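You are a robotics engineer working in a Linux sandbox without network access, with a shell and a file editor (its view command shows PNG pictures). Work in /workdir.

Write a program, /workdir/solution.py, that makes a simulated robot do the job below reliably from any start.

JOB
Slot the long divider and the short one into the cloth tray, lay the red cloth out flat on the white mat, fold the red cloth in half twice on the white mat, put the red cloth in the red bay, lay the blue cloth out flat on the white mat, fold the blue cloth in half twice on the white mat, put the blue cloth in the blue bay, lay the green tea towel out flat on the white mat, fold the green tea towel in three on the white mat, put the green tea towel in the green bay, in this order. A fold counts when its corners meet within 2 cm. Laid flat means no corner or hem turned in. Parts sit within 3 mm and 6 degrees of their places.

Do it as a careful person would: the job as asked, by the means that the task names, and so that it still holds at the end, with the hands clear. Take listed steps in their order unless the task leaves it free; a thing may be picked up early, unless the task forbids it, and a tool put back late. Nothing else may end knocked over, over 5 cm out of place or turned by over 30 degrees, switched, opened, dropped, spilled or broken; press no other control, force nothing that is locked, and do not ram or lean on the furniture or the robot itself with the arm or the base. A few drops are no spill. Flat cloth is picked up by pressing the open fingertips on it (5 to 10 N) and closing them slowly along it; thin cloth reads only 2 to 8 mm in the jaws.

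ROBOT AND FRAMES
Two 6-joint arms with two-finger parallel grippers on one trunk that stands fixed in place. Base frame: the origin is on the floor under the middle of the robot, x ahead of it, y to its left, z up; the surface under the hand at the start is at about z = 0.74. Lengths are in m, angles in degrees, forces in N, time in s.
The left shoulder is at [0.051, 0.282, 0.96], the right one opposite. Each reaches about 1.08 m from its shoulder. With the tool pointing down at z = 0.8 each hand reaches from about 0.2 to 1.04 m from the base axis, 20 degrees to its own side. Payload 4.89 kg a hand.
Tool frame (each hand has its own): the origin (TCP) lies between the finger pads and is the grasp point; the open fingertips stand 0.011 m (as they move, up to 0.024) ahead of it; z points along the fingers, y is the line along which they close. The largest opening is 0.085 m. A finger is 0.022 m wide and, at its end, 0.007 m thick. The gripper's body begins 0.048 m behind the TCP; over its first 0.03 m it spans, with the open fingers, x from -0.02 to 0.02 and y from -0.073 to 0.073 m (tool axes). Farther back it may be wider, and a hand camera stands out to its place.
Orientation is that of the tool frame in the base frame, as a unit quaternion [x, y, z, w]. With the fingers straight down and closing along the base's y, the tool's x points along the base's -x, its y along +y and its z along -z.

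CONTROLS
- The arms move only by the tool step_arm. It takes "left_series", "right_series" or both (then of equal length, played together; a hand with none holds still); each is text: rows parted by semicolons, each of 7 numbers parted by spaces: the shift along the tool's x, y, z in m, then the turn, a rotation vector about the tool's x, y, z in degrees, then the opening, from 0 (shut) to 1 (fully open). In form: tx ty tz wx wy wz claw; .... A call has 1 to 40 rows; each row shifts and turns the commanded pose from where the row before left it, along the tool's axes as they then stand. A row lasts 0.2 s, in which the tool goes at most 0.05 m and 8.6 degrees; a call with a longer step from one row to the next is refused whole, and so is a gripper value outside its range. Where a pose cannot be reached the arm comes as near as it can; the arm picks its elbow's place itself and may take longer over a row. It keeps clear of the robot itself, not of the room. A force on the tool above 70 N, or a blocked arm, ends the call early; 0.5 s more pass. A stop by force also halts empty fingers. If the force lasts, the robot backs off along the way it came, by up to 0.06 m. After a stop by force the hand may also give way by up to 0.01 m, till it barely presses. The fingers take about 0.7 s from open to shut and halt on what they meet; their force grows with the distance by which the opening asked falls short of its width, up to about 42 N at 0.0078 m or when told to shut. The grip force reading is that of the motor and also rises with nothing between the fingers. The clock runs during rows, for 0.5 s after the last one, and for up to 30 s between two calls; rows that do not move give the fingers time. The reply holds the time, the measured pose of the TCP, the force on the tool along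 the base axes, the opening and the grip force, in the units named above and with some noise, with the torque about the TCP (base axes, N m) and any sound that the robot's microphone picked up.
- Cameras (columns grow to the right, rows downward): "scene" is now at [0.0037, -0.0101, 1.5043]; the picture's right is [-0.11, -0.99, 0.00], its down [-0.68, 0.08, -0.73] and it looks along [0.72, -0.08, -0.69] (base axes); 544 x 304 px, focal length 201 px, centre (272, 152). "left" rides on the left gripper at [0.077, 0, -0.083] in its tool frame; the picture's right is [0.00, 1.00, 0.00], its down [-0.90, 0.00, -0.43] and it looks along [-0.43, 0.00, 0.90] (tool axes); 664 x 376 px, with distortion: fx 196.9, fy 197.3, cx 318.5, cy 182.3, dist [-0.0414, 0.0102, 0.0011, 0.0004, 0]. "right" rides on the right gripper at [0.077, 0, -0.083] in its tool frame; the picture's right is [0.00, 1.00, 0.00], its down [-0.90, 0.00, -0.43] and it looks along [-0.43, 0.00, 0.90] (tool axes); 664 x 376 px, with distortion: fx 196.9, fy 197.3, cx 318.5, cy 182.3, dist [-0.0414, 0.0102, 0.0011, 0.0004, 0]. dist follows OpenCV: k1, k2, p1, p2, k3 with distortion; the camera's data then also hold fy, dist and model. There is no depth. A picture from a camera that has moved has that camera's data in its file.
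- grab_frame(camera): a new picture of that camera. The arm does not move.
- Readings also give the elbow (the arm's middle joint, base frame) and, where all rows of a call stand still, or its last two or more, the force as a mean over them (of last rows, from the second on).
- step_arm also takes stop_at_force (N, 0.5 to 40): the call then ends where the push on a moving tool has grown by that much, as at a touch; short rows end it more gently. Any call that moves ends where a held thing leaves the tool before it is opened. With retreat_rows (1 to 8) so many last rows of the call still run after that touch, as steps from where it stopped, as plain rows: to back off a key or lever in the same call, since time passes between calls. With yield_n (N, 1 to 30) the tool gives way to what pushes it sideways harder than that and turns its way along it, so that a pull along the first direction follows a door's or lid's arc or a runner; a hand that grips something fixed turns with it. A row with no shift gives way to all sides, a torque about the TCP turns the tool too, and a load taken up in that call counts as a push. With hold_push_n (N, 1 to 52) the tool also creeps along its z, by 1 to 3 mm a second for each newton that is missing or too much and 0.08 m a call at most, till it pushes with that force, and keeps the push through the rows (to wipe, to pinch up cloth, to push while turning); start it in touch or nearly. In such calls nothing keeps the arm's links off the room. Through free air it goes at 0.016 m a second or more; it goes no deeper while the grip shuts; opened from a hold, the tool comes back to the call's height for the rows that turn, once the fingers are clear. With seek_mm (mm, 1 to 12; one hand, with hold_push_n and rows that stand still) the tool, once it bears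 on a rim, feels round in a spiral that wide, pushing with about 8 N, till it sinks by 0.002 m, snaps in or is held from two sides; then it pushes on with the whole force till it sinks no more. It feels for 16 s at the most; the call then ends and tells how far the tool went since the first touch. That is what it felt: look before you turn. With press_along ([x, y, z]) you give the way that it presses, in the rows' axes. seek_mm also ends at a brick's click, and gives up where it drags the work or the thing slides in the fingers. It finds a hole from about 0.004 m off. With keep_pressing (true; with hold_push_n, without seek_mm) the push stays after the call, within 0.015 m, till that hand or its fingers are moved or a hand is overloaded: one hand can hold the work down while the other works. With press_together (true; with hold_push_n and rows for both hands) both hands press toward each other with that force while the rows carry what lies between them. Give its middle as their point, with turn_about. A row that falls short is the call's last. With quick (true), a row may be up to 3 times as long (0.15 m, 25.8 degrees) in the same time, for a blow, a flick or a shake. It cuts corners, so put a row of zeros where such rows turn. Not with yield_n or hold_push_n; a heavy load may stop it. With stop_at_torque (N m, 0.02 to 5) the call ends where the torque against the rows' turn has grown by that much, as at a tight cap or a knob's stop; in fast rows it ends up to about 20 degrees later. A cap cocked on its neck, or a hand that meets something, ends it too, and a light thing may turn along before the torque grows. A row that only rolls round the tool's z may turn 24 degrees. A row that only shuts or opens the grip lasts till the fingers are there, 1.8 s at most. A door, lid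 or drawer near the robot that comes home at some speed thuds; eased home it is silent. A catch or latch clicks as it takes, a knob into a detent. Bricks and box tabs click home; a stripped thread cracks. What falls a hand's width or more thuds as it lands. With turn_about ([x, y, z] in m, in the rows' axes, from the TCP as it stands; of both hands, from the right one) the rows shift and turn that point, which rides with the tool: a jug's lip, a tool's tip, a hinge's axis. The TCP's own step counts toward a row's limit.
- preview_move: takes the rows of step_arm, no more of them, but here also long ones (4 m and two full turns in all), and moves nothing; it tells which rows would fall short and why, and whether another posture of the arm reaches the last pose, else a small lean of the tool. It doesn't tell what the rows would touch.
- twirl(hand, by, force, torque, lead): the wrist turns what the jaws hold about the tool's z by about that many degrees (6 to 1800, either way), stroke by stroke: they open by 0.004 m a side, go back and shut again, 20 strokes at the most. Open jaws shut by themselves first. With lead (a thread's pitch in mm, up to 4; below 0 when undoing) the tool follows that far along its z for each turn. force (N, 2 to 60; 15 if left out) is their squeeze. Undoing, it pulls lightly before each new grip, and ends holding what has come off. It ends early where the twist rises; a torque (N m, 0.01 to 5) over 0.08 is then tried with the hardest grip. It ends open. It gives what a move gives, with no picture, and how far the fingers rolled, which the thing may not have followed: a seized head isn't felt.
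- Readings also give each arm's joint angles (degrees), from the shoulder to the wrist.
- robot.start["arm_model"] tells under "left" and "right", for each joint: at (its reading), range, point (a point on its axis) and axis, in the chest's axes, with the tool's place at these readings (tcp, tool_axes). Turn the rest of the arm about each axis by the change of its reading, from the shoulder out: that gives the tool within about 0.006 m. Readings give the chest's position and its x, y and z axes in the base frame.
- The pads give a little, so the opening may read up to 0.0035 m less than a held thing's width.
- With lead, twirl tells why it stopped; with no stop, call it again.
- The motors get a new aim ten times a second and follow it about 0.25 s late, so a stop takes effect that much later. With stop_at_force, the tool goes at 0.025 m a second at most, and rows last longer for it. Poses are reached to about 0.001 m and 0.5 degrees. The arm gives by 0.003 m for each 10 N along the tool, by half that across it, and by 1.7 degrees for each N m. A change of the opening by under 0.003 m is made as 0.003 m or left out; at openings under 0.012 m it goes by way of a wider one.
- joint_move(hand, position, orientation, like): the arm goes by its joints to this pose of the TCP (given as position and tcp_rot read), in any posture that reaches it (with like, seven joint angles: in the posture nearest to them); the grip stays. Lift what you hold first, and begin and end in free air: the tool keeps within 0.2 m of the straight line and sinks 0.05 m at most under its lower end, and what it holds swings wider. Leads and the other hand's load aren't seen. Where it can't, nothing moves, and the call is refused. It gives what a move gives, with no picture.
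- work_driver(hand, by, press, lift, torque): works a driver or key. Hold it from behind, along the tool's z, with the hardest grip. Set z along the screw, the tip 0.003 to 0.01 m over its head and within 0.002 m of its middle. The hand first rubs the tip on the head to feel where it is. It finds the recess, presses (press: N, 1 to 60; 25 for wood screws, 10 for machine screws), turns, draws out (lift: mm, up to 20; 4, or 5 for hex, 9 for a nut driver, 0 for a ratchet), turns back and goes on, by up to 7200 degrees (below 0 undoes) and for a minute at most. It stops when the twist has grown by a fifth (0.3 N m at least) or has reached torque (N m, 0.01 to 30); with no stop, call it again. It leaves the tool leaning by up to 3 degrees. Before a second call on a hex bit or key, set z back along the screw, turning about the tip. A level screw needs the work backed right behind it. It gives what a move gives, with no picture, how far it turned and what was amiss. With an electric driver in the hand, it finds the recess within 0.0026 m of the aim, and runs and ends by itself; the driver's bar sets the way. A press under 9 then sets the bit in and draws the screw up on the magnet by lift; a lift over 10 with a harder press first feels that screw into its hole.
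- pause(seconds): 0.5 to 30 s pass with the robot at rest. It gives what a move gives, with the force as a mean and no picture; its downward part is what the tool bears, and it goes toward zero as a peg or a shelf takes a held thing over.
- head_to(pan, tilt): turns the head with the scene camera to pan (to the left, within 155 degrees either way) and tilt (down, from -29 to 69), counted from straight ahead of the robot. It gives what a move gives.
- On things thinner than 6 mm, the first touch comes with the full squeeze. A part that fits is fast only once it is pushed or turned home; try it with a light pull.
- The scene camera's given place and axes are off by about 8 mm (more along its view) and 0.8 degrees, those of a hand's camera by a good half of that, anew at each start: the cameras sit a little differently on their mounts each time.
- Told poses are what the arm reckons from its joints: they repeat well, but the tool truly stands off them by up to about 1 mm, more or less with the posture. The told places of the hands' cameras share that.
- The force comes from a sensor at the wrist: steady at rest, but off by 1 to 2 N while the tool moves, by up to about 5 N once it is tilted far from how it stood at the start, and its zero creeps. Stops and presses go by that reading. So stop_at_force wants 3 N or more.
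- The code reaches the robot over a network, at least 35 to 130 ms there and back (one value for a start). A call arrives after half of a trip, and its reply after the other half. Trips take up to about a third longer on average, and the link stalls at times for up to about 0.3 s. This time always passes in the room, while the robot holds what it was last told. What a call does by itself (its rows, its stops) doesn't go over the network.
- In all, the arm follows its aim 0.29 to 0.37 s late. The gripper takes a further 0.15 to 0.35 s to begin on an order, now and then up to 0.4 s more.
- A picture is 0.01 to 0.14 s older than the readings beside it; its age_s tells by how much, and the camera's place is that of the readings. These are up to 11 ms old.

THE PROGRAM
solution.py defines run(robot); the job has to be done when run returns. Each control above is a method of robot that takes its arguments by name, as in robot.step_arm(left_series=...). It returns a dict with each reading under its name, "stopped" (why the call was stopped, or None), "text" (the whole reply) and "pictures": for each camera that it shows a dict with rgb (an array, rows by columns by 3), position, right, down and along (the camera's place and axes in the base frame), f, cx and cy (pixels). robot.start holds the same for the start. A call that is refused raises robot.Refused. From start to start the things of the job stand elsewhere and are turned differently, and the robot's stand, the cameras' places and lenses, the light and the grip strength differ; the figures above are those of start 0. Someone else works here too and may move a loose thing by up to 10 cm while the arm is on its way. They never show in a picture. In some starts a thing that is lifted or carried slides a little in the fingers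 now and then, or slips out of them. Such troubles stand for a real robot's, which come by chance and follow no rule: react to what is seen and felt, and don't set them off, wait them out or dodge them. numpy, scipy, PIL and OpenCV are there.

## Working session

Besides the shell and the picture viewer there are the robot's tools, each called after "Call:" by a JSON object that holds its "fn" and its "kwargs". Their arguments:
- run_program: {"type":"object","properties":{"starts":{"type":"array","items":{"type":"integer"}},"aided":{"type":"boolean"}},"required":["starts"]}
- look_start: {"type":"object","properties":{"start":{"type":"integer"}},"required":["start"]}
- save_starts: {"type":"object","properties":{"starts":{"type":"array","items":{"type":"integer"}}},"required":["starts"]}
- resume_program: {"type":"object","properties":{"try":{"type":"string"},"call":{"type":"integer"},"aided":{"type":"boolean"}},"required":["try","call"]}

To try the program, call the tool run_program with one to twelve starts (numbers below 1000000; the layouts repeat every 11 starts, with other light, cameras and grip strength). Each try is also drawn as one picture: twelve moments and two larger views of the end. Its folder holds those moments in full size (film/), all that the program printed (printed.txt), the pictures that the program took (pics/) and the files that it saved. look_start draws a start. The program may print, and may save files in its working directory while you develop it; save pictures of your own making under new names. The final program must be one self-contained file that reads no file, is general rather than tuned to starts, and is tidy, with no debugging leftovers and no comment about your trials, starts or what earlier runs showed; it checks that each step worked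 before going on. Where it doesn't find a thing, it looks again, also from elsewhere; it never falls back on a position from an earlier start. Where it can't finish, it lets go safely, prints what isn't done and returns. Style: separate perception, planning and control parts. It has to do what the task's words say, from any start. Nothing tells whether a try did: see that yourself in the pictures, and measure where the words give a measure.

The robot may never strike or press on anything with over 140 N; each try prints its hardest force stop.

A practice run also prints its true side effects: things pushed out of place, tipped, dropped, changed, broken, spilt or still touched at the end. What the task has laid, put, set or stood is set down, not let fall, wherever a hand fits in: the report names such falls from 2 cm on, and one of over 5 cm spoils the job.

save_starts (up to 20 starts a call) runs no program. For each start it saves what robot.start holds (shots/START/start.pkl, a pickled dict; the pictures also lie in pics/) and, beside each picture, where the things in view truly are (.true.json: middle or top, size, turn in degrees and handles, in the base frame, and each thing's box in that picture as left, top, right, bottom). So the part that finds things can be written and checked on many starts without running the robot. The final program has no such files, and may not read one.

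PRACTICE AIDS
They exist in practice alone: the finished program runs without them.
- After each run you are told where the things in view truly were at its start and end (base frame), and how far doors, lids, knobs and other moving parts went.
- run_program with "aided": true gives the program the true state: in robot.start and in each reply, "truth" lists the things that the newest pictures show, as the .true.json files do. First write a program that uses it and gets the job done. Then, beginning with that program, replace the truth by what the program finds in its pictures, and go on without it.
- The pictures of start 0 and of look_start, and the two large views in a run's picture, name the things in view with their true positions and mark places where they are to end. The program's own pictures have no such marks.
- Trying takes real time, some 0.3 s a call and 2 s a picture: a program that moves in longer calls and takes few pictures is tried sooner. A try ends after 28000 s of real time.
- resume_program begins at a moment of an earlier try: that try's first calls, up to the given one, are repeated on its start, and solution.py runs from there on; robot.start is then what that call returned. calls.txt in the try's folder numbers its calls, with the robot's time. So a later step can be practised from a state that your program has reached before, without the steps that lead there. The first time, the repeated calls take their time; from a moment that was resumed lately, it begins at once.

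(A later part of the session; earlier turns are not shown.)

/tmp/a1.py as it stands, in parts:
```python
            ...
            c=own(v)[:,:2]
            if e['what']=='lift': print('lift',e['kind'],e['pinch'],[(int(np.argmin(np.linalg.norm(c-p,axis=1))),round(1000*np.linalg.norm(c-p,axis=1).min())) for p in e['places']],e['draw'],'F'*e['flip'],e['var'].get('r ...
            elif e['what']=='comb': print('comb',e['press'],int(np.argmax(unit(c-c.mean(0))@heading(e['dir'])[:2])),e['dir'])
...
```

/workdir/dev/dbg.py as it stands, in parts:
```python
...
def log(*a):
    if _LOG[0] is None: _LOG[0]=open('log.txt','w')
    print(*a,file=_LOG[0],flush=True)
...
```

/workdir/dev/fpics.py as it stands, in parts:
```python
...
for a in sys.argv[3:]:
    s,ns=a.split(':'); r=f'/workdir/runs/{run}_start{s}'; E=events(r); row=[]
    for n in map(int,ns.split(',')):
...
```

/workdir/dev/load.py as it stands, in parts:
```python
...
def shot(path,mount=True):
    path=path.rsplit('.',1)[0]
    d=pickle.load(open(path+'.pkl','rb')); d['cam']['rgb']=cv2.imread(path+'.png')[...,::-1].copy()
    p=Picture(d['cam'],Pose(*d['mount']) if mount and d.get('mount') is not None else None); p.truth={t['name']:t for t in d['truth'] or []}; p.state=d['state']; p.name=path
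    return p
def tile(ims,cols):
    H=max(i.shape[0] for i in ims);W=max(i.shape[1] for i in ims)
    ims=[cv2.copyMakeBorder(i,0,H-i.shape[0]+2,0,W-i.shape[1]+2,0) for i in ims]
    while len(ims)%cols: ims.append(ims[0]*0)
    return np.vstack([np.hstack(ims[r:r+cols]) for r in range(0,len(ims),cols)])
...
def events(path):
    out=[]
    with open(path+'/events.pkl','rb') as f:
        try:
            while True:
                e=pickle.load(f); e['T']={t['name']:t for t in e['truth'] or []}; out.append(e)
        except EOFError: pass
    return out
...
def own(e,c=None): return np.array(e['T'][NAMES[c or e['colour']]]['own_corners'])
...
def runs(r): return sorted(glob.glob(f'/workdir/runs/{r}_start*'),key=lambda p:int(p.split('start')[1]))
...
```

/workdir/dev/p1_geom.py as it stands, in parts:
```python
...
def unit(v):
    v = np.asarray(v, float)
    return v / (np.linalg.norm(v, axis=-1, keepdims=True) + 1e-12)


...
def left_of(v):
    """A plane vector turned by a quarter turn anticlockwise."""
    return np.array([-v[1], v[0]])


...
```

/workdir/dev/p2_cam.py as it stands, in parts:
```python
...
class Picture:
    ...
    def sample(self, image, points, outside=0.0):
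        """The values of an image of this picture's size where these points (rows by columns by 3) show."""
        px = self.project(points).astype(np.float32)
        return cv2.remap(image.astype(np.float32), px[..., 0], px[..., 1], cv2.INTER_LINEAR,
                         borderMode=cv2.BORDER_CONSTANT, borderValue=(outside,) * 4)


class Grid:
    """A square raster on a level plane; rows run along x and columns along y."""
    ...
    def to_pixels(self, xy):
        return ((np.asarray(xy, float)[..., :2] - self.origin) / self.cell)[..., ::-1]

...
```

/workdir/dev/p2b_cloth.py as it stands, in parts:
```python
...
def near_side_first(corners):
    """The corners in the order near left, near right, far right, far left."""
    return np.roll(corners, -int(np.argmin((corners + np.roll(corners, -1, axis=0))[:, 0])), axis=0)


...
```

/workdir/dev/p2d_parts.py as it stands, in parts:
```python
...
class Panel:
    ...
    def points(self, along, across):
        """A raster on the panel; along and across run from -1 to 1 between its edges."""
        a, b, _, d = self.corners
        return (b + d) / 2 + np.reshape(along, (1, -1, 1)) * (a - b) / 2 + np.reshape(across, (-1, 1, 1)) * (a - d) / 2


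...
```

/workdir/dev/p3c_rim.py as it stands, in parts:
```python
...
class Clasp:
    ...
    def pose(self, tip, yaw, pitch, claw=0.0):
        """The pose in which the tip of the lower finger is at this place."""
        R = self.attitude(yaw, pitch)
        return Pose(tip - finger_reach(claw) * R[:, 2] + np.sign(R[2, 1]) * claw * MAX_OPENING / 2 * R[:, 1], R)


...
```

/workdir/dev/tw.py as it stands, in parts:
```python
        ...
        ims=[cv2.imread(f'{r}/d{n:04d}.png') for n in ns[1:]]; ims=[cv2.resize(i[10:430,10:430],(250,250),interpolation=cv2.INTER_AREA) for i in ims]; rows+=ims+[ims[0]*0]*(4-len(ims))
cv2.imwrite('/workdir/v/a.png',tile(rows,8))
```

```bash
cd /workdir; sed -i "s/'F'\*e\['flip'\]/'F'*int(e['flip'])/" /tmp/a1.py; python3 /tmp/a1.py
```

```text
== 110 red
150 0.27 lift corner  [(2, 27)] -90  unpinch
161 0.35 lift corner  [(1, 10)] -90  plain
169 0.35 lift hem  [(2, 34), (1, 18)] 0  unpinch
180 0.86 +  1/ 1  3/21  5/15  1/24   comb -3.0 1 -167
188 0.9 +  1/ 1  3/14  5/ 6  1/22   comb -3.0 3 49
195 0.4 lift hem  [(1, 58), (2, 23)] 0  unpinch
205 0.55 lift hem  [(3, 20), (0, 21)] -180  plain
215 0.92 +  1/ 3  2/ 4 11/ 3  1/ 8   comb -3.0 1 4
223 0.94 +  1/ 8  2/ 3 11/ 6 -1/11   comb -3.0 3 161
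230 0.95 +  1/14  2/ 3 11/ 7 -1/ 4   overhang
239 0.97 +  1/ 5  2/ 5 11/ 5  1/ 4   FLAT
== 110 green
452 0.21 lift corner  [(2, 27)] -90  unpinch
462 0.49 lift hem  [(1, 78), (2, 35)] 0 F unpinch
472 0.49 lift hem top [(1, 28), (2, 58)] -180  unpinch
480 0.51 lift hem deep [(1, 26), (2, 59)] 0 F unpinch
490 0.55 lift hem  [(1, 25), (0, 23)] -180  unpinch
501 0.69 lift hem  [(2, 18), (1, 25)] 0  plain
512 0.72 lift hem  [(1, 19), (0, 27)] 0  plain
522 0.79 lift hem  [(2, 28), (1, 20)] 0 F plain
534 0.83 comb 1.5 0 -178
542 0.91 +  3/ 6  1/ 7 19/55  1/18   comb -3.0 2 51
550 0.94 +  3/ 8  1/13 15/ 2  1/10   FLAT
== 118 green
566 0.31 lift corner  [(2, 33)] -90  unpinch
576 0.4 lift hem  [(3, 27), (2, 24)] 180  unpinch
586 0.78 lift hem  [(0, 24), (3, 18)] 0  plain
598 0.45 lift hem  [(0, 47), (3, 39)] 0  unpinch
609 0.58 lift hem  [(0, 22), (1, 26)] 180  plain
619 0.92 + -1/ 2 -1/ 9  6/12 -1/34   lift hem  [(1, 16), (2, 20)] 0 F unpinch
629 0.94 - 13/ 6 17/25  3/13 17/23   comb 1.5 3 -124
636 0.4 lift hem  [(0, 18), (2, 26)] 0 F unpinch
649 0.57 lift hem  [(0, 14), (1, 15)] 180  unpinch
659 0.92 +  2/ 8 -1/23  8/14  3/16   lift hem top [(3, 41), (0, 35)] 0  plain
669 0.83 comb -3.0 2 -180
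676 0.83 overhang
684 0.92 +  4/22  1/11 10/ 5  1/41   comb 1.5 2 -90
691 0.92 +  4/24  1/ 8 10/ 6  1/26   comb 1.5 1 90
698 0.93 +  4/18  1/10 10/ 6  1/22   comb -3.0 3 -90
705 0.94 +  4/17  1/ 9 10/ 6  1/23   lift hem  [(1, 13), (2, 20)] 180  unpinch
715 0.93 +  4/23  1/15 11/13  1/23   comb -3.0 3 -89
722 0.94 +  4/22  1/13 11/14  1/22   FLAT
== 120 blue
234 0.18 lift corner  [(1, 30)] -90  plain
244 0.36 lift hem  [(0, 63), (1, 9)] 0 F plain
254 0.32 lift corner  [(2, 47)] -90  unpinch
264 0.33 lift corner  [(1, 29)] -90  unpinch
274 0.27 lift corner  [(3, 17)] 90  plain
284 0.47 lift hem  [(3, 27), (0, 32)] 180  unpinch
294 0.63 lift hem  [(2, 26), (3, 24)] 0  plain
304 0.84 overhang
313 0.92 + 12/24  1/14  9/ 5  1/ 7   comb -3.0 3 -95
320 0.95 + 12/ 7  2/12  9/ 4  1/ 9   FLAT
```

```bash
cd /workdir; cat > dev/fe.py <<'EOF'
# fe.py RUN : fold errors of the square cloths, (across, along) in mm
import sys
exec(open('/workdir/dev/load.py').read())
def box(e):
    q=cv2.boxPoints(cv2.minAreaRect((e['points']*1000).astype(np.float32))).astype(float)/1000
    return near_side_first(q if left_of(q[1]-q[0])@(q[2]-q[1])>0 else q[::-1])
def frame(q): u=unit(q[3]-q[0]+q[2]-q[1]); return np.array([u,left_of(u)])
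I=lambda v:' '.join(f'{x:3.0f}' for x in np.asarray(v).ravel()*1000)
for run in sys.argv[1:]:
  for r in runs(run):
    E=[e for e in events(r) if e.get('colour') in('red','blue') and e['ev'] in('view','flat','bay','plan')]
    for i,e in enumerate(E):
        if e['ev']!='flat': continue
        V=[]
        for f in E[i+1:]:
            if f['ev']=='plan' and f['what']!='fold' or f.get('colour')!=e['colour']: break
            if f['ev'] in('view','bay'): V.append(f)
        v0=[f for f in E[:i] if f['ev']=='view'][-1]; q=box(v0); c=own(v0); idx=[int(np.argmin(np.linalg.norm(c[:,:2]-p,axis=1))) for p in q]; F=frame(q)
        nl,nr,fr,fl=idx; ins=abs((c[idx,:2]-q)@F.T)
        s=f"{r.split('start')[1]} {e['colour'][0]} {e['n']:4d} in"+'|'.join(I(a)+f' z{1000*(c[k,2]-.742):2.0f}' for a,k in zip(ins,idx))
        V2=[f for f in V if f['ev']=='view' and 0.4<f['area']<0.6]; V4=[f for f in V if f['ev']=='view' and f['area']<0.35]; B=[f for f in V if f['ev']=='bay']
        if V2:
            c=own(V2[0]); F=frame(box(V2[0])); s+=' F1 top-bot L'+I((c[nl,:2]-c[fl,:2])@F.T)+' R'+I((c[nr,:2]-c[fr,:2])@F.T)
        if V4:
            c=own(V4[0]); F=frame(box(V4[0])); s+=' F2 '+'|'.join(I((c[k,:2]-c[fr,:2])@F.T)+f' z{1000*(c[k,2]-.742):2.0f}' for k in (nr,nl,fl))
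        print(s)
EOF
python3 dev/fe.py 038
```

```text
110 r  239 in  3   2 z 1|  4   2 z 1|  2   4 z 2|  5   1 z11 F1 top-bot L  2  -2 R  4  -4 F2   4   2 z 1|  8   8 z14| -1   7 z25
110 b  398 in  1   4 z 1|  2   4 z 8| 16   3 z13|  1   1 z 1 F1 top-bot L -2  -6 R  1  -2 F2   5  -1 z13|  3  -2 z14|  5  -2 z16
112 r  190 in  8   0 z 9| 17   6 z 6| 10   3 z18| 10   1 z 2 F1 top-bot L  6   4 R 10  12 F2 -10   9 z 9|  6   9 z 2| -2   4 z13
112 b  328 in  2   6 z14|  6   8 z 1|  5   4 z 9|  7   8 z 1 F1 top-bot L  2   8 R -0   9 F2  -6   1 z 4|  6  -3 z 1|  1  -2 z 7
113 r  216 in  2   0 z 4|  0   4 z 8| 12  10 z 1|  1   9 z11 F1 top-bot L  1  -3 R -7  -8 F2  15 -12 z 9| 23 -10 z 8| 13  -8 z24
113 b  348 in  0   2 z 1|  0   7 z 4|  6   4 z 9| 11   3 z 1 F1 top-bot L  0   7 R -2   7 F2  -6  -1 z 7|  7   3 z11| -1   3 z12
114 r  203 in  0   3 z 1|  0   1 z 1|  2  12 z 2|  8   1 z 2 F1 top-bot L -1  -0 R -1   1 F2  -0  -1 z 2|  8   1 z11|  4   2 z15
114 b  314 in  0   2 z 1|  6   1 z 2| 17   9 z 1|  6  14 z 1 F1 top-bot L 21  23 R -7  10
114 b  429 in 17   2 z 1|  2   1 z 1| 11   4 z 2|  2   1 z 1 F1 top-bot L  8  -1 R  2  -3 F2   3   2 z 3| 18  10 z10| 13   5 z10
115 r  169 in  0   7 z 1|  1   0 z 4|  1   5 z 1|  6   1 z 1 F1 top-bot L  4 -11 R  3  -5 F2   7   4 z 6|-13  23 z35|-65  27 z24
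115 b  323 in  2   2 z 1| 10  10 z 3|  2   2 z 1|  0  11 z 2 F1 top-bot L  4   2 R -0   6 F2  -3   2 z 5|  2   2 z 7| -4   0 z19
117 r  192 in  1   1 z 4| 14   2 z10|  0   1 z 1|  8   0 z 3 F1 top-bot L -2   3 R  7   8 F2  -2   2 z 8| 11   2 z11|  6   3 z13
117 b  300 in  4   2 z 1|  0   0 z 1|  9   2 z 9|  3   3 z 3 F1 top-bot L  6   3 R -1   1 F2   0  -1 z 3|  2   6 z18| -3   1 z20
118 r  409 in  2   1 z 5|  4   5 z 1|  4   2 z 1| 12  12 z10 F1 top-bot L  1  12 R  5   6 F2  -3   2 z 4|  0   5 z15|-11   2 z18
118 b  513 in  2   4 z 1|  4   2 z 3|  9   2 z 3|  4   3 z 9 F1 top-bot L  1   1 R  3   0 F2   0   3 z 6| 12   4 z19|  8   3 z22
119 r  255 in  1   4 z 2|  4   3 z 1| 13   3 z 1|  1   2 z 1 F1 top-bot L -3  -5 R -3  -7 F2  10  -3 z 9|  2 -11 z19| -1  -9 z20
119 b  484 in  4   2 z12|  8  16 z 1|  3   5 z 1|  8  15 z11 F1 top-bot L -1   7 R  2  17 F2 -17   3 z 3|  0   0 z 8|-18   1 z20
119 b  805 in  8   6 z 1| 14   8 z12|  1   2 z 1| 11  11 z 1 F1 top-bot L  5  10 R  9  15 F2 -13   8 z13|  1   4 z21| -9  -4 z24
120 r  181 in 12   0 z 2|  8   0 z 2|  1   1 z 2|  2   1 z 1 F1 top-bot L  6  -5 R -3  -1 F2   7   3 z 6| 10  19 z 8| 13  14 z 5
120 b  320 in  1   4 z 9|  2   9 z 1|  2   6 z12|  9   7 z 2 F1 top-bot L -1   9 R -5  20 F2 -14  -5 z 1|  1  -5 z11|-11  -4 z16
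123 r  211 in  3   3 z 1|  3   2 z 3|  9   3 z 7|  5   4 z16 F1 top-bot L -1   0 R -1   0
123 r  344 in  4   0 z 5|  4   1 z11|  1   0 z 6|  3   2 z 5 F1 top-bot L  0  -4 R  6  -2
123 r  479 in  9   1 z 3| 16   2 z 1|  9   3 z15|  2   2 z10 F1 top-bot L  3   4 R-21  10 F2  -7 -18 z14|  9  -4 z20| -1  -3 z21
123 b  583 in  9   2 z 6|  1   1 z 2|  6  10 z13|  3   6 z15 F1 top-bot L 31   7 R -0   4
123 b  699 in 17   6 z 1|  8   0 z 8| 10  15 z13|  1   2 z 1 F1 top-bot L 10  -2 R -1  -9 F2   3  -2 z 9|  2  16 z13|  6   2 z 8
130 r  262 in  2   0 z13|  1   2 z 1|  3   1 z 1|  5   1 z 1 F1 top-bot L -2   2 R -2   6 F2  -3  -1 z 4|  0  -6 z 4| -4  -2 z11
130 r  398 in  5   2 z 7|  2   6 z 1|  2   2 z 1| 29  13 z 1 F1 top-bot L  3  10 R -4  10 F2  -8  -2 z 2|  5   5 z 3| -4   1 z 6
130 r  562 in  3   2 z 1|  1   2 z 4|  8   1 z 6| 10   2 z16 F1 top-bot L-19 -17 R  5 -20
130 r  678 in  9   6 z 1|  2   1 z 5|  7   1 z 7|  5   6 z11 F1 top-bot L-22 -21 R  4 -17
```

```bash
cd /workdir; cat > dev/zoom.py <<'EOF'
# zoom.py RUN HALF CELL COLS start:n ... : plan views of both hands' pictures, with true corners
import sys
exec(open('/workdir/dev/load.py').read())
run,half,cell,cols=sys.argv[1],float(sys.argv[2]),float(sys.argv[3]),int(sys.argv[4]); ims=[]
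for a in sys.argv[5:]:
    s,n=map(int,a.split(':')); r=f'/workdir/runs/{run}_start{s}'; e=[e for e in events(r) if e['n']==n and e['ev'] in('view','bay')][0]; c=own(e)
    g=Grid(e['points'].mean(0) if 'points' in e else c[:,:2].mean(0),half,cell)
    for k in (n-1,n):
        for f in glob.glob(f'{r}/g{k:04d}_*.png'):
            p=shot(f); im=p.sample(p.rgb,g.points(0.746)); im=(255*(np.clip(im,0,255)/255)**0.75).astype(np.uint8)[...,::-1].copy()
            for q in c:
                d=q-p.pose.p; w=p.pose.p+d*(0.746-p.pose.p[2])/d[2]; cv2.circle(im,tuple(int(v) for v in g.to_pixels(w[:2])),2,(0,255,255),-1)
            cv2.putText(im,a+f[-9:-4],(3,14),0,0.5,(0,0,0),1); ims.append(im)
cv2.imwrite('/workdir/v/a.png',tile(ims,cols))
EOF
python3 dev/zoom.py 038 0.15 0.0007 4 112:200 120:329 119:493 113:225 114:323 130:571 2>&1 | tail -3; grep -a "RES L2" runs/038_start1{19,14,30}/log.txt | awk '{print $1,$5}' | tr '\n' ' ' | sed 's/runs.038_start//g; s/.log.txt//g'
```

```text
119: 264 119: 274 119: 493 119: 501 119: 814 119: 823 119: 1069 114: 212 114: 221 114: 323 114: 332 114: 438 114: 446 130: 271 130: 279 130: 287 130: 407 130: 415 130: 571 130: 687 130: 695 130: 703 
```

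View /workdir/v/a.png

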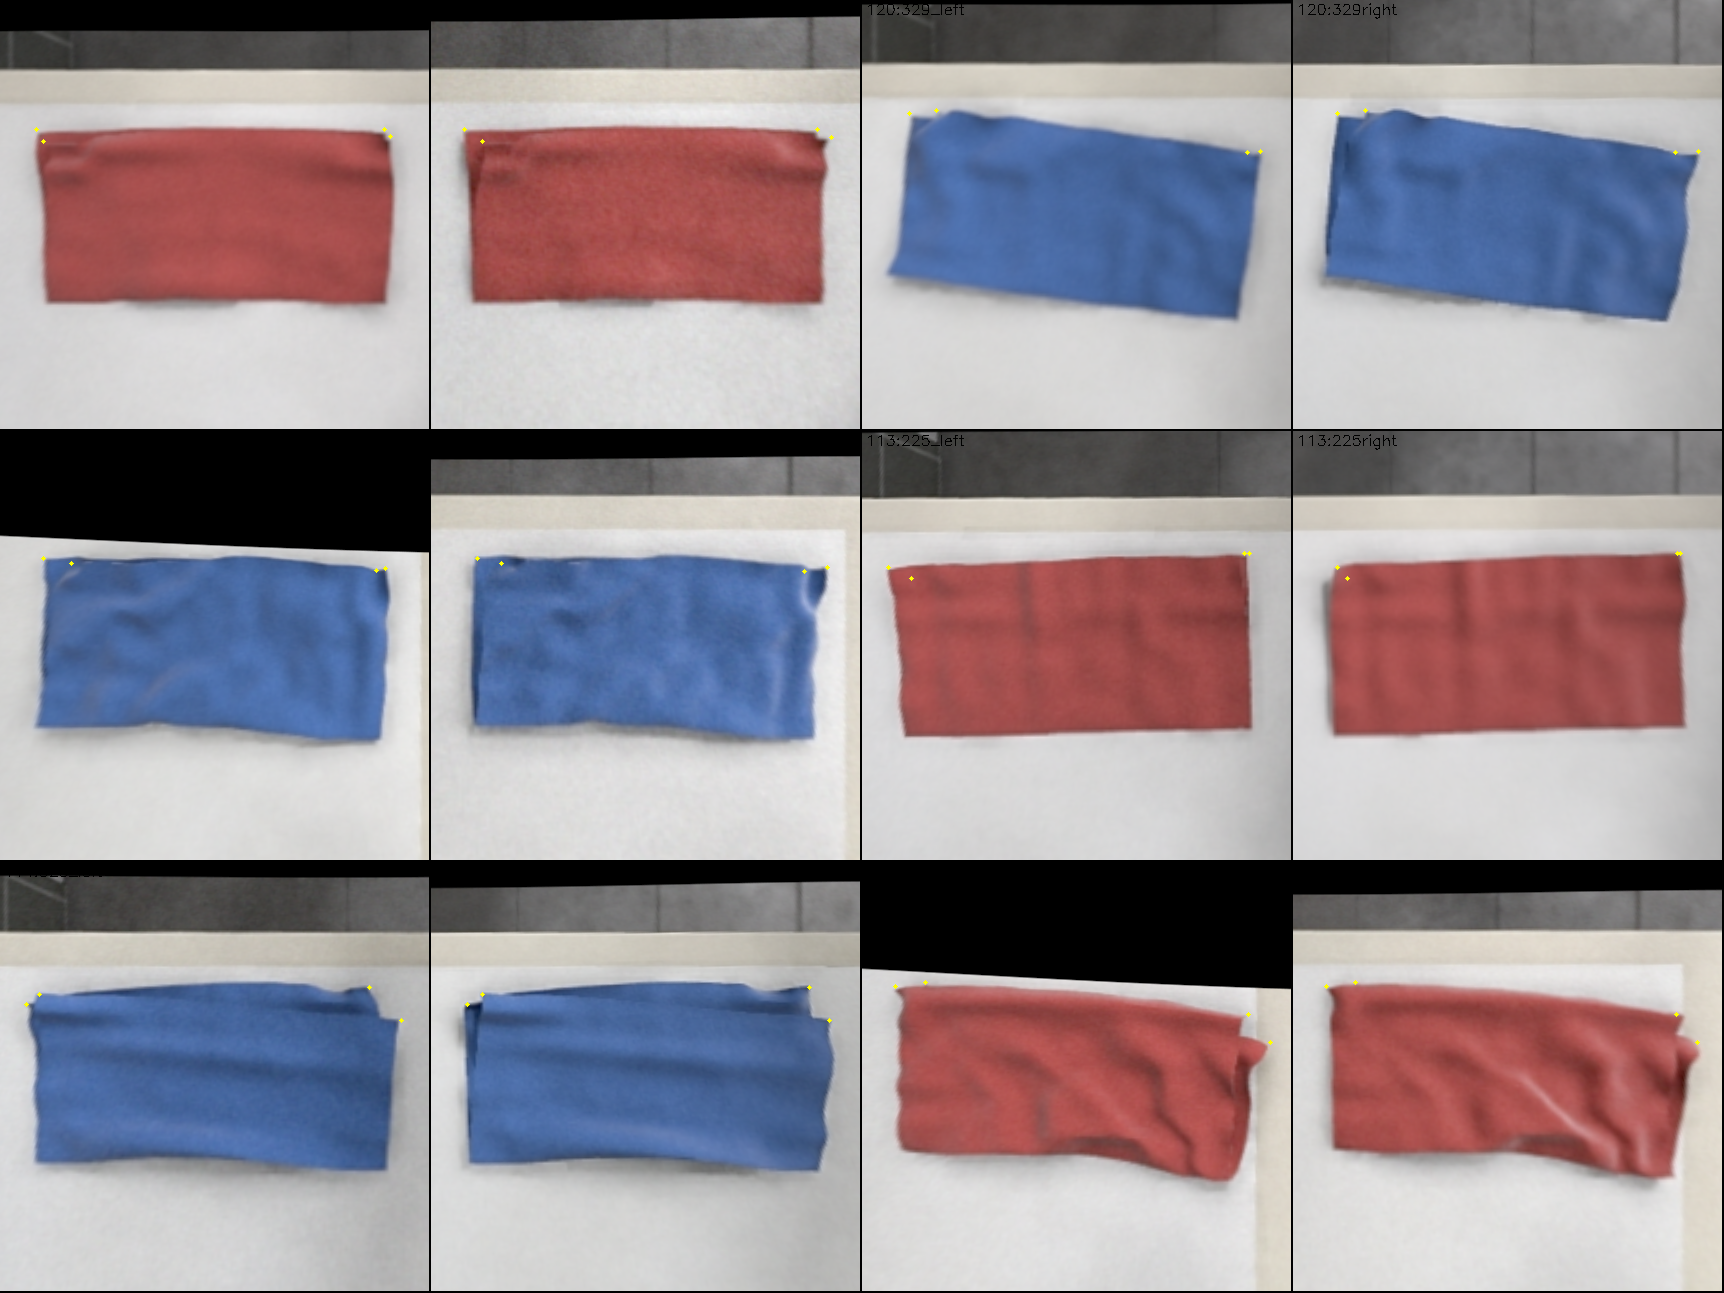

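```bash
cd /workdir; grep -a -E "VIEW|PLAN" runs/038_start123/log.txt | awk '/fold/{f=1} f{print; n++} n>7{exit}' | cut -c1-150; grep -a -E "VIEW|PLAN" runs/038_start130/log.txt | awk '/fold/{f=1} f{print; n++} n>9{exit}' | cut -c1-150; ls runs/038_start123/d02[2-4]*.png runs/038_start130/d02[7-9]*.png | tr '\n' ' '; python3 - <<'EOF'
exec(open('/workdir/dev/load.py').read())
ims=[cv2.resize(cv2.imread(f),(300,300)) for f in sorted(glob.glob('runs/038_start123/d02[2-4]*.png'))[:4]+sorted(glob.glob('runs/038_start130/d02[7-9]*.png'))[:4]+sorted(glob.glob('runs/038_start115/d0*.png'),key=lambda f:(int(f[-8:-4])<175,f))[:8]]
cv2.imwrite('v/a.png',tile(ims,4))
EOF
grep -a -E "VIEW|PLAN" runs/038_start115/log.txt | awk '/fold/{f=1} f{print; n++} n>15{exit}' | cut -c1-150
```

```text
  PLAN fold crease ['left', 'right'] cost 0.26 pitch [10, 0] end [ 0.739 -0.152] 0 [-50, -2]
  VIEW red 0.5 0.49 at [-66, 23] box [244, 123] -89 true [242, 6, 242, 3] z [7, 1, 7, 10] top 14 T575
  PLAN slide right 87 [-6, 55, 0]
  VIEW red 0.49 0.47 at [-67, 79] box [240, 123] -2 true [230, 8, 232, 3] z [7, -24, -17, 10] top 10 T596
  PLAN slide right -2 [-10, 0, 0]
  VIEW red 0.48 0.46 at [-72, 79] box [230, 124] -3 true [222, 12, 226, 3] z [7, -34, -25, 10] top 10 T611
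  PLAN slide right 1 [-9, 0, 0]
  VIEW red 0.46 0.43 at [-75, 79] box [216, 123] -2 true [210, 12, 217, 3] z [7, -41, -34, 10] top 10 T629
  PLAN fold crease ['left', 'right'] cost 0.65 pitch [10, 0] end [ 0.739 -0.323] 0 [-50, -1]
  VIEW red 0.51 0.48 at [-62, 56] box [244, 123] 88 true [245, 10, 241, 6] z [7, 15, 25, 8] top 25 T774
  PLAN slide right 91 [-11, 55, 0]
  VIEW red 0.49 0.47 at [-72, 110] box [245, 123] -2 true [244, 12, 243, 4] z [8, 8, 19, 8] top 19 T796
  PLAN slide right 5 [-1, 0, 0]
  VIEW red 0.49 0.47 at [-72, 110] box [245, 122] 3 true [245, 13, 242, 5] z [8, 9, 21, 8] top 21 T811
  PLAN edge {'l': (7, -42), 'r': (29, -16)} end {'l': (array([ 0.778, -0.205,  0.777]), 52, -114), 'r': (array([ 0.778, -0.302,  0.778]), 38, -154)}
  VIEW red 0.26 0.25 at [-8, 111] box [126, 121] 90 true [10, 9, 6, 4] z [2, 11, 4, 4] top 20 T852
  VIEW red 0.26 0.25 at [-7, 112] box [129, 119] 89 true [10, 9, 6, 4] z [2, 11, 4, 4] top 20 T854
  PLAN lift c 0.88 d-90 s-46 cost 0.1 span 0 pitch [0] {'rel': 'plain'} stale 0 [] 0.4s
runs/038_start123/d0220.png runs/038_start123/d0228.png runs/038_start123/d0236.png runs/038_start123/d0244.png runs/038_start123/d0247.png runs/038_start130/d0271.png runs/038_start130/d0279.png runs/038_start130/d0287.png runs/038_start130/d0295.png runs/038_start130/d0298.png   PLAN fold crease ['left', 'right'] cost 0.2 pitch [0, 0] end [ 0.738 -0.084] 0 [-50, 1]
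  VIEW red 0.51 0.49 at [-65, 0] box [248, 121] 87 true [12, 237, 7, 243] z [1, 3, 6, 2] top 14 T445
  PLAN slide right 92 [-5, 31, 0]
  VIEW red 0.5 0.47 at [-67, 31] box [243, 120] -1 true [15, 233, 8, 231] z [-22, -8, 6, 2] top 12 T465
  PLAN slide right -5 [-8, 0, 0]
  VIEW red 0.48 0.45 at [-70, 31] box [237, 122] -7 true [11, 221, 7, 217] z [-39, -28, 6, 2] top 11 T479
  PLAN slide right -7 [-8, 0, 0]
  VIEW red 0.47 0.44 at [-76, 30] box [234, 122] -13 true [10, 212, 8, 205] z [-49, -40, 6, 2] top 11 T494
  PLAN edge {'l': (17, -45), 'r': (10, -12)} end {'l': (array([ 0.784, -0.026,  0.779]), 38, -139), 'r': (array([ 0.768, -0.119,  0.777]), 35, 168)}
  VIEW red 0.26 0.24 at [-16, 15] box [127, 124] -12 true [53, 40, 10, 74] z [24, 35, 6, 1] top 35 T535
  PLAN slide right -162 [-118, 0, 0]
  VIEW red 0.26 0.25 at [-140, 10] box [125, 122] -81 true [11, 24, 5, 23] z [-17, -22, -24, -22] top 17 T577
  PLAN slide right -7 [8, 0, 0]
  VIEW red 0.27 0.26 at [-135, 11] box [131, 125] 2 true [11, 17, 8, 19] z [1, -5, -8, -7] top 18 T593
  PLAN slide right -5 [5, 0, 0]
  VIEW red 0.27 0.26 at [-132, 11] box [132, 124] -2 true [9, 17, 7, 19] z [8, 4, -1, -2] top 18 T615
```

View /workdir/v/a.png

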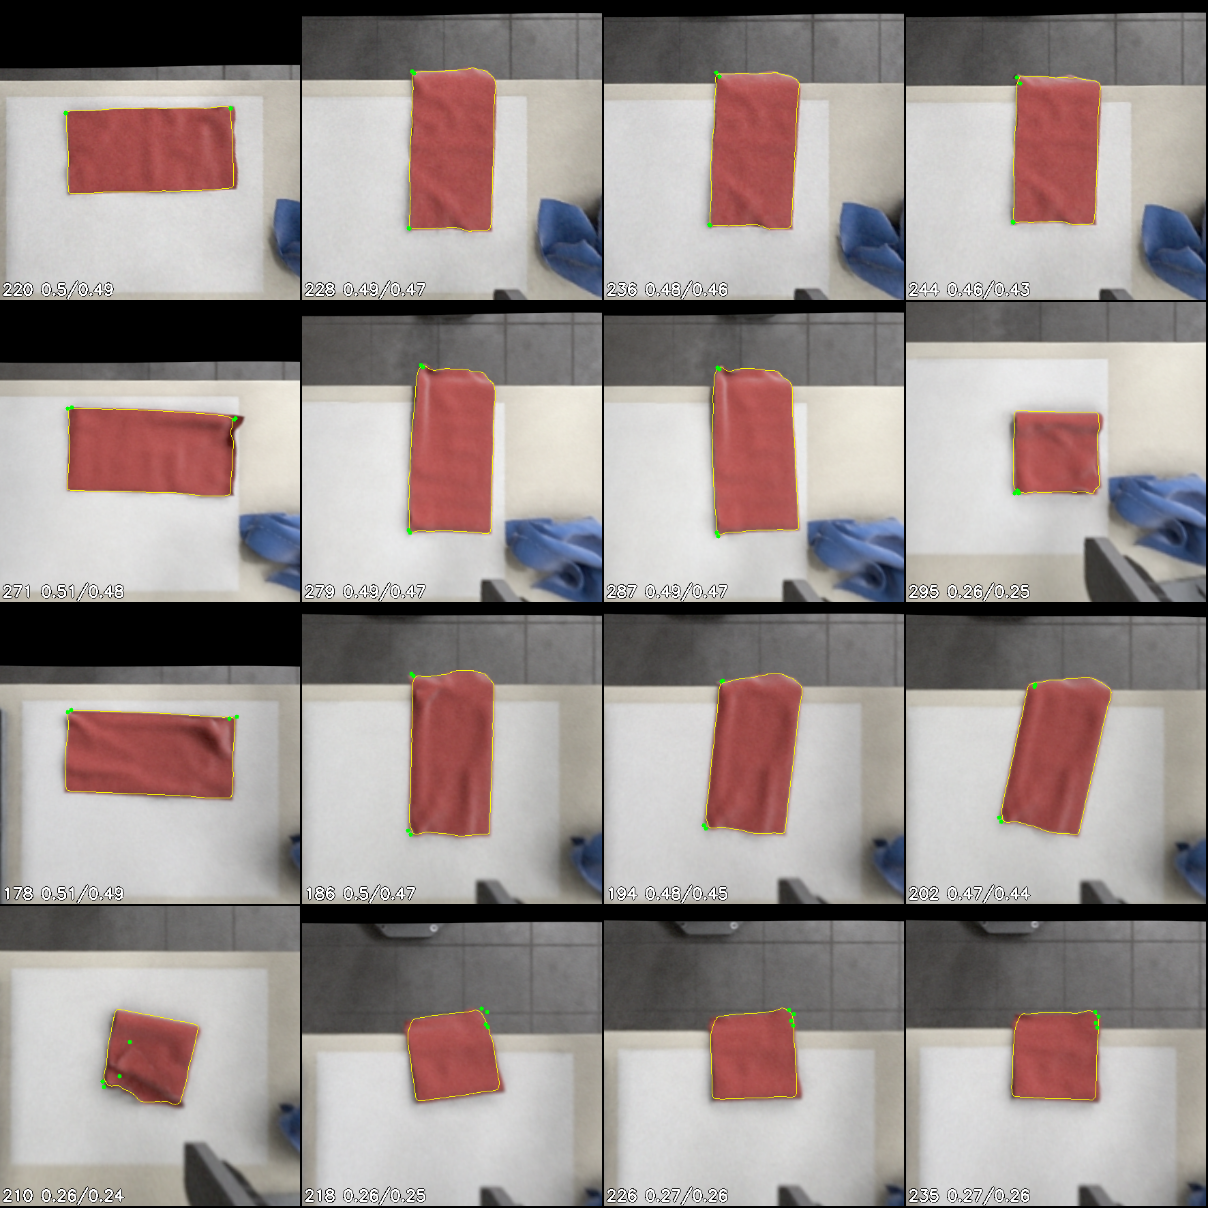

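```bash
cd /workdir; grep -a -E "PLAN edge|BAY|SCOOP|RES bay" runs/038_start114/log.txt | sed -n '6,13p' | cut -c1-200; grep -a -E "PLAN edge|BAY|SCOOP|RES bay" runs/038_start119/log.txt | sed -n '7,14p' | cut -c1-200; grep -a -n "PLAN edge" runs/038_start114/log.txt | tail -1 | cut -d: -f1 | while read n; do sed -n "$((n-8)),$((n+22))p" runs/038_start114/log.txt | grep -a "^\[" | cut -c1-150; done
```

```text
  RES bay red 251 max2 8 max3 13  [12 4 z3] [11 6 z16] [4 5 z13] [12 3 z4] box [130, 127]
  PLAN edge {'l': (10, -15), 'r': (24, 19)} end {'l': (array([ 0.787, -0.005,  0.779]), 29, -148), 'r': (array([ 0.793, -0.09 ,  0.779]), 33, 154)}
  SCOOP ['left', 'right'] ok
  PLAN edge {'r': (10, -18)} end {'r': (array([ 0.636, -0.449,  0.782]), 33, -28)}
  SCOOP ['right'] ok
  BAY blue False at [16, 60] box [193, 182] 13 area 1.49 true [5, 158, 11, 154] z [16, 18, 7, 10] top 70 tray err [0, -1]
  RES bay blue 476 max2 11 max3 11  [23 1 z16] [27 3 z18] [10 66 z7] [20 69 z10] box [193, 182]
  BAY blue False at [16, 60] box [193, 182] 13 area 1.49 true [5, 158, 11, 154] z [16, 18, 7, 10] top 70 tray err [0, -1]
  PLAN edge {'l': (7, -47), 'r': (29, -17)} end {'l': (array([ 0.787, -0.225,  0.776]), 47, -106), 'r': (array([ 0.787, -0.314,  0.778]), 38, -154)}
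  SCOOP ['left', 'right'] ok
  PLAN edge {'r': (14, -22)} end {'r': (array([ 0.636, -0.799,  0.782]), 33, -28)}
  SCOOP ['right'] ok
  BAY blue False at [19, 14] box [201, 131] 15 area 1.29 true [11, 10, 164, 165] z [6, 5, 7, 52] top 65 tray err [-2, -1]
  RES bay blue 531 max2 11 max3 11  [30 -1 z6] [40 4 z5] [30 3 z7] [18 36 z52] box [201, 131]
  BAY blue False at [19, 14] box [182, 145] 4 area 1.29 true [11, 10, 164, 165] z [6, 5, 7, 52] top 65 tray err [-2, -1]
  RES bay blue 534 max2 11 max3 11  [8 23 z6] [19 27 z5] [9 27 z7] [16 30 z52] box [182, 145]
[462] grab_frame right 1s t=1082.4  
[463] step_arm  3s t=1085.1 l:[0.48 0.36 1.02] o=0.0848 F=[0.2, 0.1, -0.1]  
[464] step_arm  2s t=1087.8 r:[ 0.775 -0.405  0.894] o=0.0848 F=[0.9, -1.1, -1.1]  
[465] grab_frame right 1s t=1087.8  
[466] step_arm  4s t=1091.4 r:[ 0.773 -0.397  0.892] o=0.0848 F=[0.6, -1.1, -0.9]  
[467] grab_frame right 1s t=1091.4  
[468] step_arm  1s t=1092.8 l:[0.48 0.36 1.02] o=0.0848 F=[0.2, 0.3, -0.4]  
[469] step_arm  4s t=1097.8 r:[ 0.531 -0.014  0.859] o=0.0428 F=[1.1, -0.5, -1.7]  
[470] step_arm  3s t=1100.3 r:[ 0.55  -0.013  0.737] o=0.0428 F=[0.9, -0.8, -3.4]  
[471] step_arm  7s t=1103.6 r:[ 0.54  -0.012  0.748] o=0.0025 F=[1.2, -0.6, -0.7]  
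[472] step_arm  33s t=1112.3 r:[ 0.754 -0.45   0.898] o=0.0025 F=[1.5, -0.8, -1.2]  
[473] step_arm  9s t=1115.0 r:[ 0.636 -0.449  0.781] o=0.0025 F=[0.9, -0.9, -1.0]  
[474] step_arm  7s t=1117.7 r:[ 0.616 -0.439  0.875] o=0.0145 F=[1.3, -0.3, -1.6]  
[475] step_arm  2s t=1120.7 r:[ 0.636 -0.425  1.077] o=0.0853 F=[0.8, -0.4, -1.1]  
[476] grab_frame right 1s t=1120.7  
[477] step_arm  1s t=1121.8 l:[0.48 0.36 1.02] o=0.0848 F=[0.1, 0.3, 0.0]  
[478] step_arm  1s t=1123.1 r:[ 0.635 -0.424  1.077] o=0.0853 F=[0.9, -0.8, -0.8]  
[479] grab_frame right 1s t=1123.1  
[480] step_arm  1s t=1124.2 l:[0.48  0.36  1.019] o=0.0848 F=[0.1, 0.4, 0.0]  
[481] step_arm  2s t=1126.2 r:[ 0.677 -0.467  0.891] o=0.0428 F=[1.4, -0.9, -1.0] the right forearm leant on something, up to 26 N | stopped in row 7 
[482] step_arm  3s t=1129.3 l:[0.74  0.104 1.033] o=0.0848 F=[-0.2, 0.2, -0.2] r:[ 0.74  -0.166  1.032] o=0.0853 F=[1.0, -1.1, -0.9] the right forearm
[483] grab_frame left 1s t=1129.3  
```

```bash
cd /workdir; python3 - <<'EOF'
exec(open('/workdir/dev/load.py').read())
fs=['114/g0461_left','114/g0476_right','119/g0531_right','113/g0795_right','115/g0573_right','117/g0533_right']
ims=[]
for f in fs:
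    im=cv2.imread(f'runs/038_start{f}.png'); im=(255*(im/255)**0.7).astype(np.uint8); cv2.putText(im,f,(3,16),0,0.55,(0,255,255),2); ims.append(im)
cv2.imwrite('v/a.png',tile(ims,2))
EOF
sed -n '/class Tray/,/class DividerHandler/p' dev/p4c_parts.py | head -60; grep -a "PLAN edge" runs/038_*/log.txt | grep -v "'l'" | sed 's/runs.038_start//; s/.log.txt: *PLAN edge//; s/array//' | tr -d "(){}'" | tr '\n' ';' | tr -s ' '
```

```text
class Tray:
    """Keeps track of where the loose tray stands."""

    def __init__(self, mover, bench):
        self.mover = mover
        self.pose = Pose(at_height(bench.mat + turn(UP, bench.yaw)[:2, :2] @ [0.03, -0.37], TABLE_Z), turn(UP, bench.yaw))

    def bay(self, colour):
        return self.pose @ Pose(at_height(BAYS[colour], 0.0), np.eye(3))

    def look(self, colours, bearings=(-35, 40)):
        """Updates the pose from the labels of these colours; returns the pictures."""
        pictures = []
        for yaw, distance in [(yaw, 0.24) for yaw in bearings] + [(0, 0.36), (70, 0.3), (-70, 0.3)]:
            pictures += self.mover.look_at("right", self.pose.p, [yaw, yaw - 15, yaw + 15], distance=distance, steepness=72)
            pose = len(pictures) >= len(bearings) and find_tray(pictures, self.pose, colours)
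            if pose:
                self.pose = pose
                return pictures
        raise Setback("the tray was not found")


class DividerHandler:
110 r: 10, 2 end r: [ 0.642, -0.347, 0.783], 30, 0;110 r: 10, -15 end r: [ 0.641, -0.5 , 0.782], 33, -28;110 r: 10, -1 end r: [ 0.85 , -0.368, 0.783], 30, -91;112 r: 10, -1 end r: [ 0.645, -0.445, 0.783], 30, 0;112 r: 10, -13 end r: [ 0.641, -0.599, 0.782], 33, -28;112 r: 10, 4 end r: [ 0.852, -0.442, 0.783], 30, -90;113 r: 10, 0 end r: [ 0.642, -0.346, 0.783], 30, 0;113 r: 10, -19 end r: [ 0.639, -0.5 , 0.782], 33, -28;113 r: 10, -2 end r: [ 0.851, -0.338, 0.783], 30, -90;114 r: 10, -3 end r: [ 0.643, -0.296, 0.783], 30, 0;114 r: 10, -18 end r: [ 0.636, -0.449, 0.782], 33, -28;115 r: 10, -2 end r: [ 0.645, -0.346, 0.783], 30, 0;115 r: 14, -20 end r: [ 0.64 , -0.499, 0.782], 33, -29;115 r: 10, -2 end r: [ 0.852, -0.357, 0.783], 30, -91;117 r: 10, -1 end r: [ 0.644, -0.345, 0.783], 30, 0;117 r: 10, -12 end r: [ 0.641, -0.498, 0.782], 33, -28;117 r: 10, 1 end r: [ 0.853, -0.353, 0.783], 30, -91;118 r: 10, -3 end r: [ 0.641, -0.296, 0.783], 30, 0;118 r: 10, -16 end r: [ 0.636, -0.449, 0.782], 33, -28;118 r: 10, -1 end r: [ 0.852, -0.292, 0.783], 30, -90;119 r: 19, -16 end r: [ 0.642, -0.639, 0.782], 33, -28;119 r: 14, -22 end r: [ 0.636, -0.799, 0.782], 33, -28;119 r: 14, -19 end r: [ 0.638, -0.799, 0.782], 33, -28;120 r: 10, -1 end r: [ 0.641, -0.344, 0.783], 30, 0;120 r: 10, -17 end r: [ 0.641, -0.498, 0.782], 33, -28;120 r: 10, -1 end r: [ 0.853, -0.354, 0.783], 30, -91;123 r: 10, -2 end r: [ 0.644, -0.444, 0.783], 30, 0;123 r: 10, -1 end r: [ 0.645, -0.604, 0.783], 30, 0;123 r: 10, 1 end r: [ 0.852, -0.437, 0.783], 30, -90;
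```

View /workdir/v/a.png

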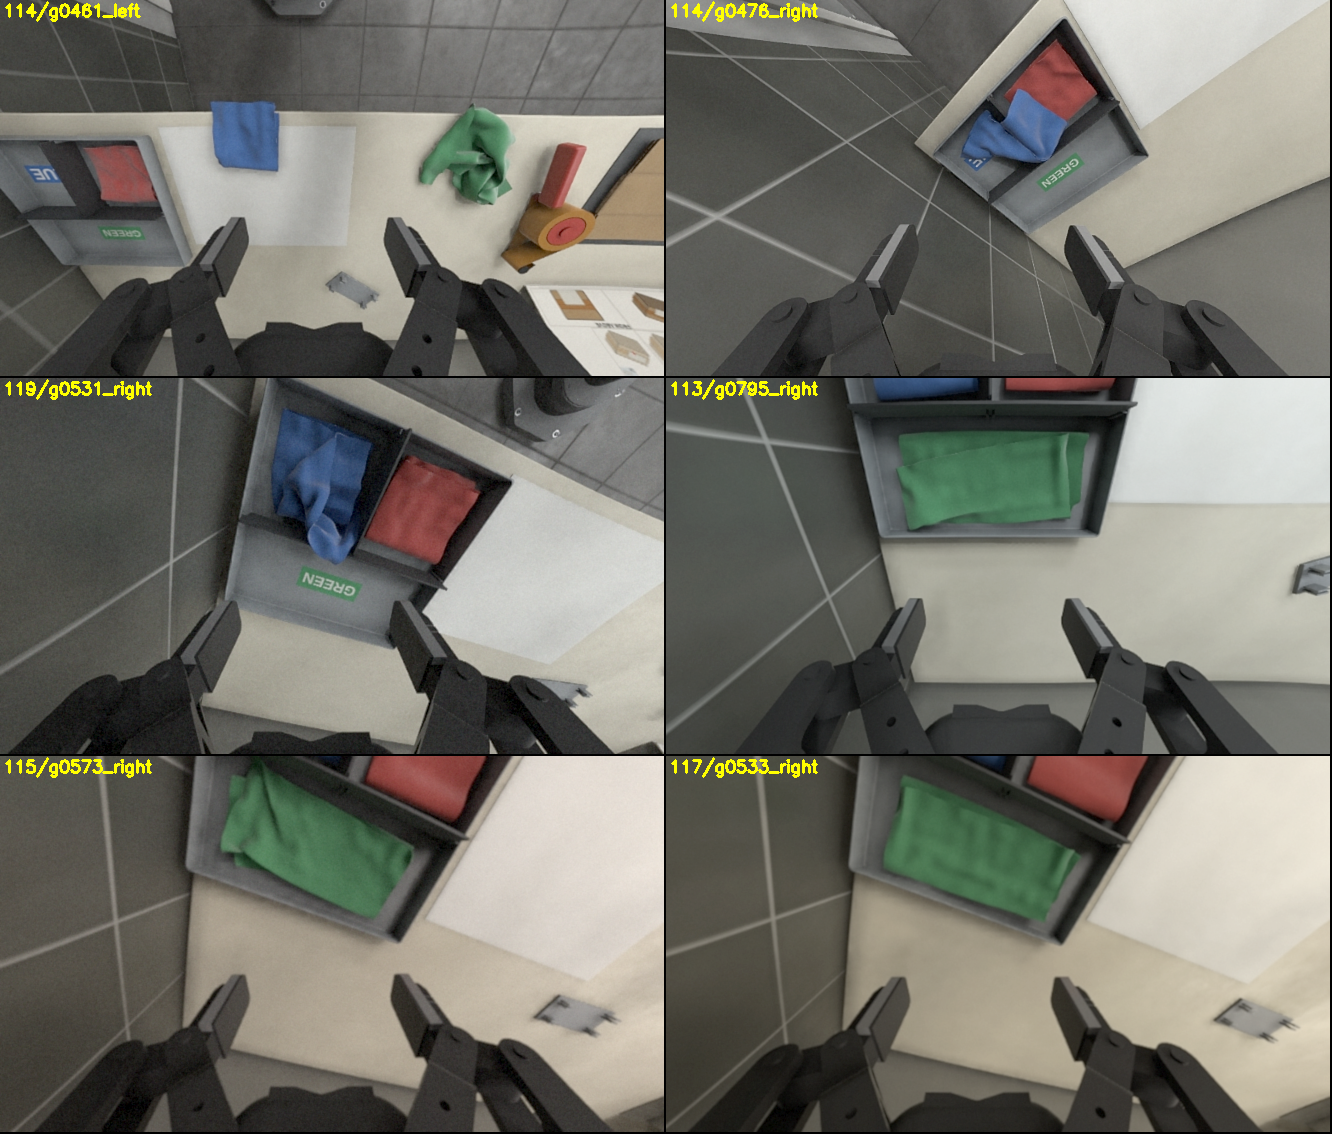

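```bash
cd /workdir; python3 - <<'EOF'
import re,glob
for f in sorted(glob.glob('runs/038_*/log.txt')):
    L=open(f,errors='ignore').read().split('\n'); out=[]; col=''
    for i,l in enumerate(L):
        if 'VIEW' in l: col=l.split()[1][0]
        if 'PLAN edge' in l:
            j=i+1; seq=[]
            while 'SCOOP' not in L[j]:
                o=re.findall(r'o=([\d.e-]+)',L[j]); 
                if o and max(map(float,o))<0.01: seq.append('/'.join(f'{float(x)*1000:.1f}' for x in o))
                j+=1
            out.append(col+':'+','.join(dict.fromkeys(seq)))
    print(f[14:17],'  '.join(out))
EOF
grep -a -B6 -A2 "passed its limit" runs/038_start123/log.txt | cut -c1-250
```

```text
110 r:2.4/8.8,2.4/2.7  r:4.1  b:2.4/2.4  b:4.1  g:3.1
111 
112 r:2.8/2.8  r:4.0  b:2.8/2.8  b:4.0  g:3.2
113 r:2.3/3.1  r:3.9  b:2.3/2.7  b:3.9  g:3.5,3.1
114 r:2.5/2.5  r:4.0  b:2.5/2.5  b:2.5
115 r:8.5/8.5,2.3/7.6  r:4.0,3.6  b:2.3/2.9  b:4.0  g:3.2
117 r:2.3/2.3  r:4.2  b:2.3/2.3,2.3/2.7  b:4.2  g:3.0
118 r:2.9/2.9  r:4.3,4.1  b:2.3/2.9  b:3.5,3.2  g:3.5
119 r:2.5/2.5  r:4.0  b:2.5/2.5  b:3.1  b:2.5/2.5  b:3.7,3.1
120 r:2.3/2.9  r:4.0  b:2.3/2.3  b:4.0  g:3.2
123 r:2.7/2.7,2.4/2.4  r:4.0  b:2.4/2.7  b:4.0  g:3.6
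130 r:8.4/2.5,2.8/2.5  r:2.8/2.5
[297] grab_frame right 1s t=648.2  
  VIEW red 0.87 0.85 at [1, 25] box [235, 231] -90 true [225, 223, 226, 223] z [10, 13, 5, 1] top 22 T920
  PLAN comb -3.0 4 [('h', 86, 26), ('h', -94, 26), ('c', -81, 13), ('c', 78, 15), ('h', 4, 30), ('h', -176, 30)] 0.2s
[298] step_arm  3s t=653.4 l:[ 0.783 -0.075  0.78 ] o=0.0 F=[-0.2, 0.0, -0.4] r:[ 0.651 -0.084  0.78 ] o=0.0 F=[1.9, -0.9, -1.0]  GAP 0.031 (11, 14)
[299] step_arm  3s t=655.1 l:[ 0.782 -0.074  0.769] o=0.0 F=[0.2, 0.5, -0.4] r:[ 0.652 -0.083  0.769] o=0.0 F=[1.4, -0.3, 1.1]  GAP 0.031 (11, 14)
[300] step_arm  3s t=656.7 l:[ 0.782 -0.074  0.768] o=0.0 F=[0.0, 0.4, 1.0] r:[ 0.652 -0.083  0.769] o=0.0 F=[1.4, -0.3, 1.1]  GAP 0.031 (11, 14)
[301] step_arm  10s t=660.8 l:[ 0.876 -0.07   0.768] o=0.0 F=[1.0, 0.2, 0.9] r:[ 0.668 -0.085  0.773] o=0.0 F=[1.3, -0.7, -0.6] stopped in row 16 (left hand): the force on the tool passed its limit at 70 N (the readings are from after the stop); the 
[302] step_arm  2s t=661.9 l:[ 0.853 -0.052  0.82 ] o=0.0 F=[-0.6, 0.5, -1.7] r:[ 0.646 -0.094  0.827] o=0.0 F=[1.0, -0.1, -2.0]  
[303] step_arm  3s t=665.4 l:[ 0.74  -0.02   1.034] o=0.0853 F=[0.0, 0.4, -0.6] r:[ 0.74  -0.29   1.033] o=0.0853 F=[-0.2, 0.2, -0.8]  
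```

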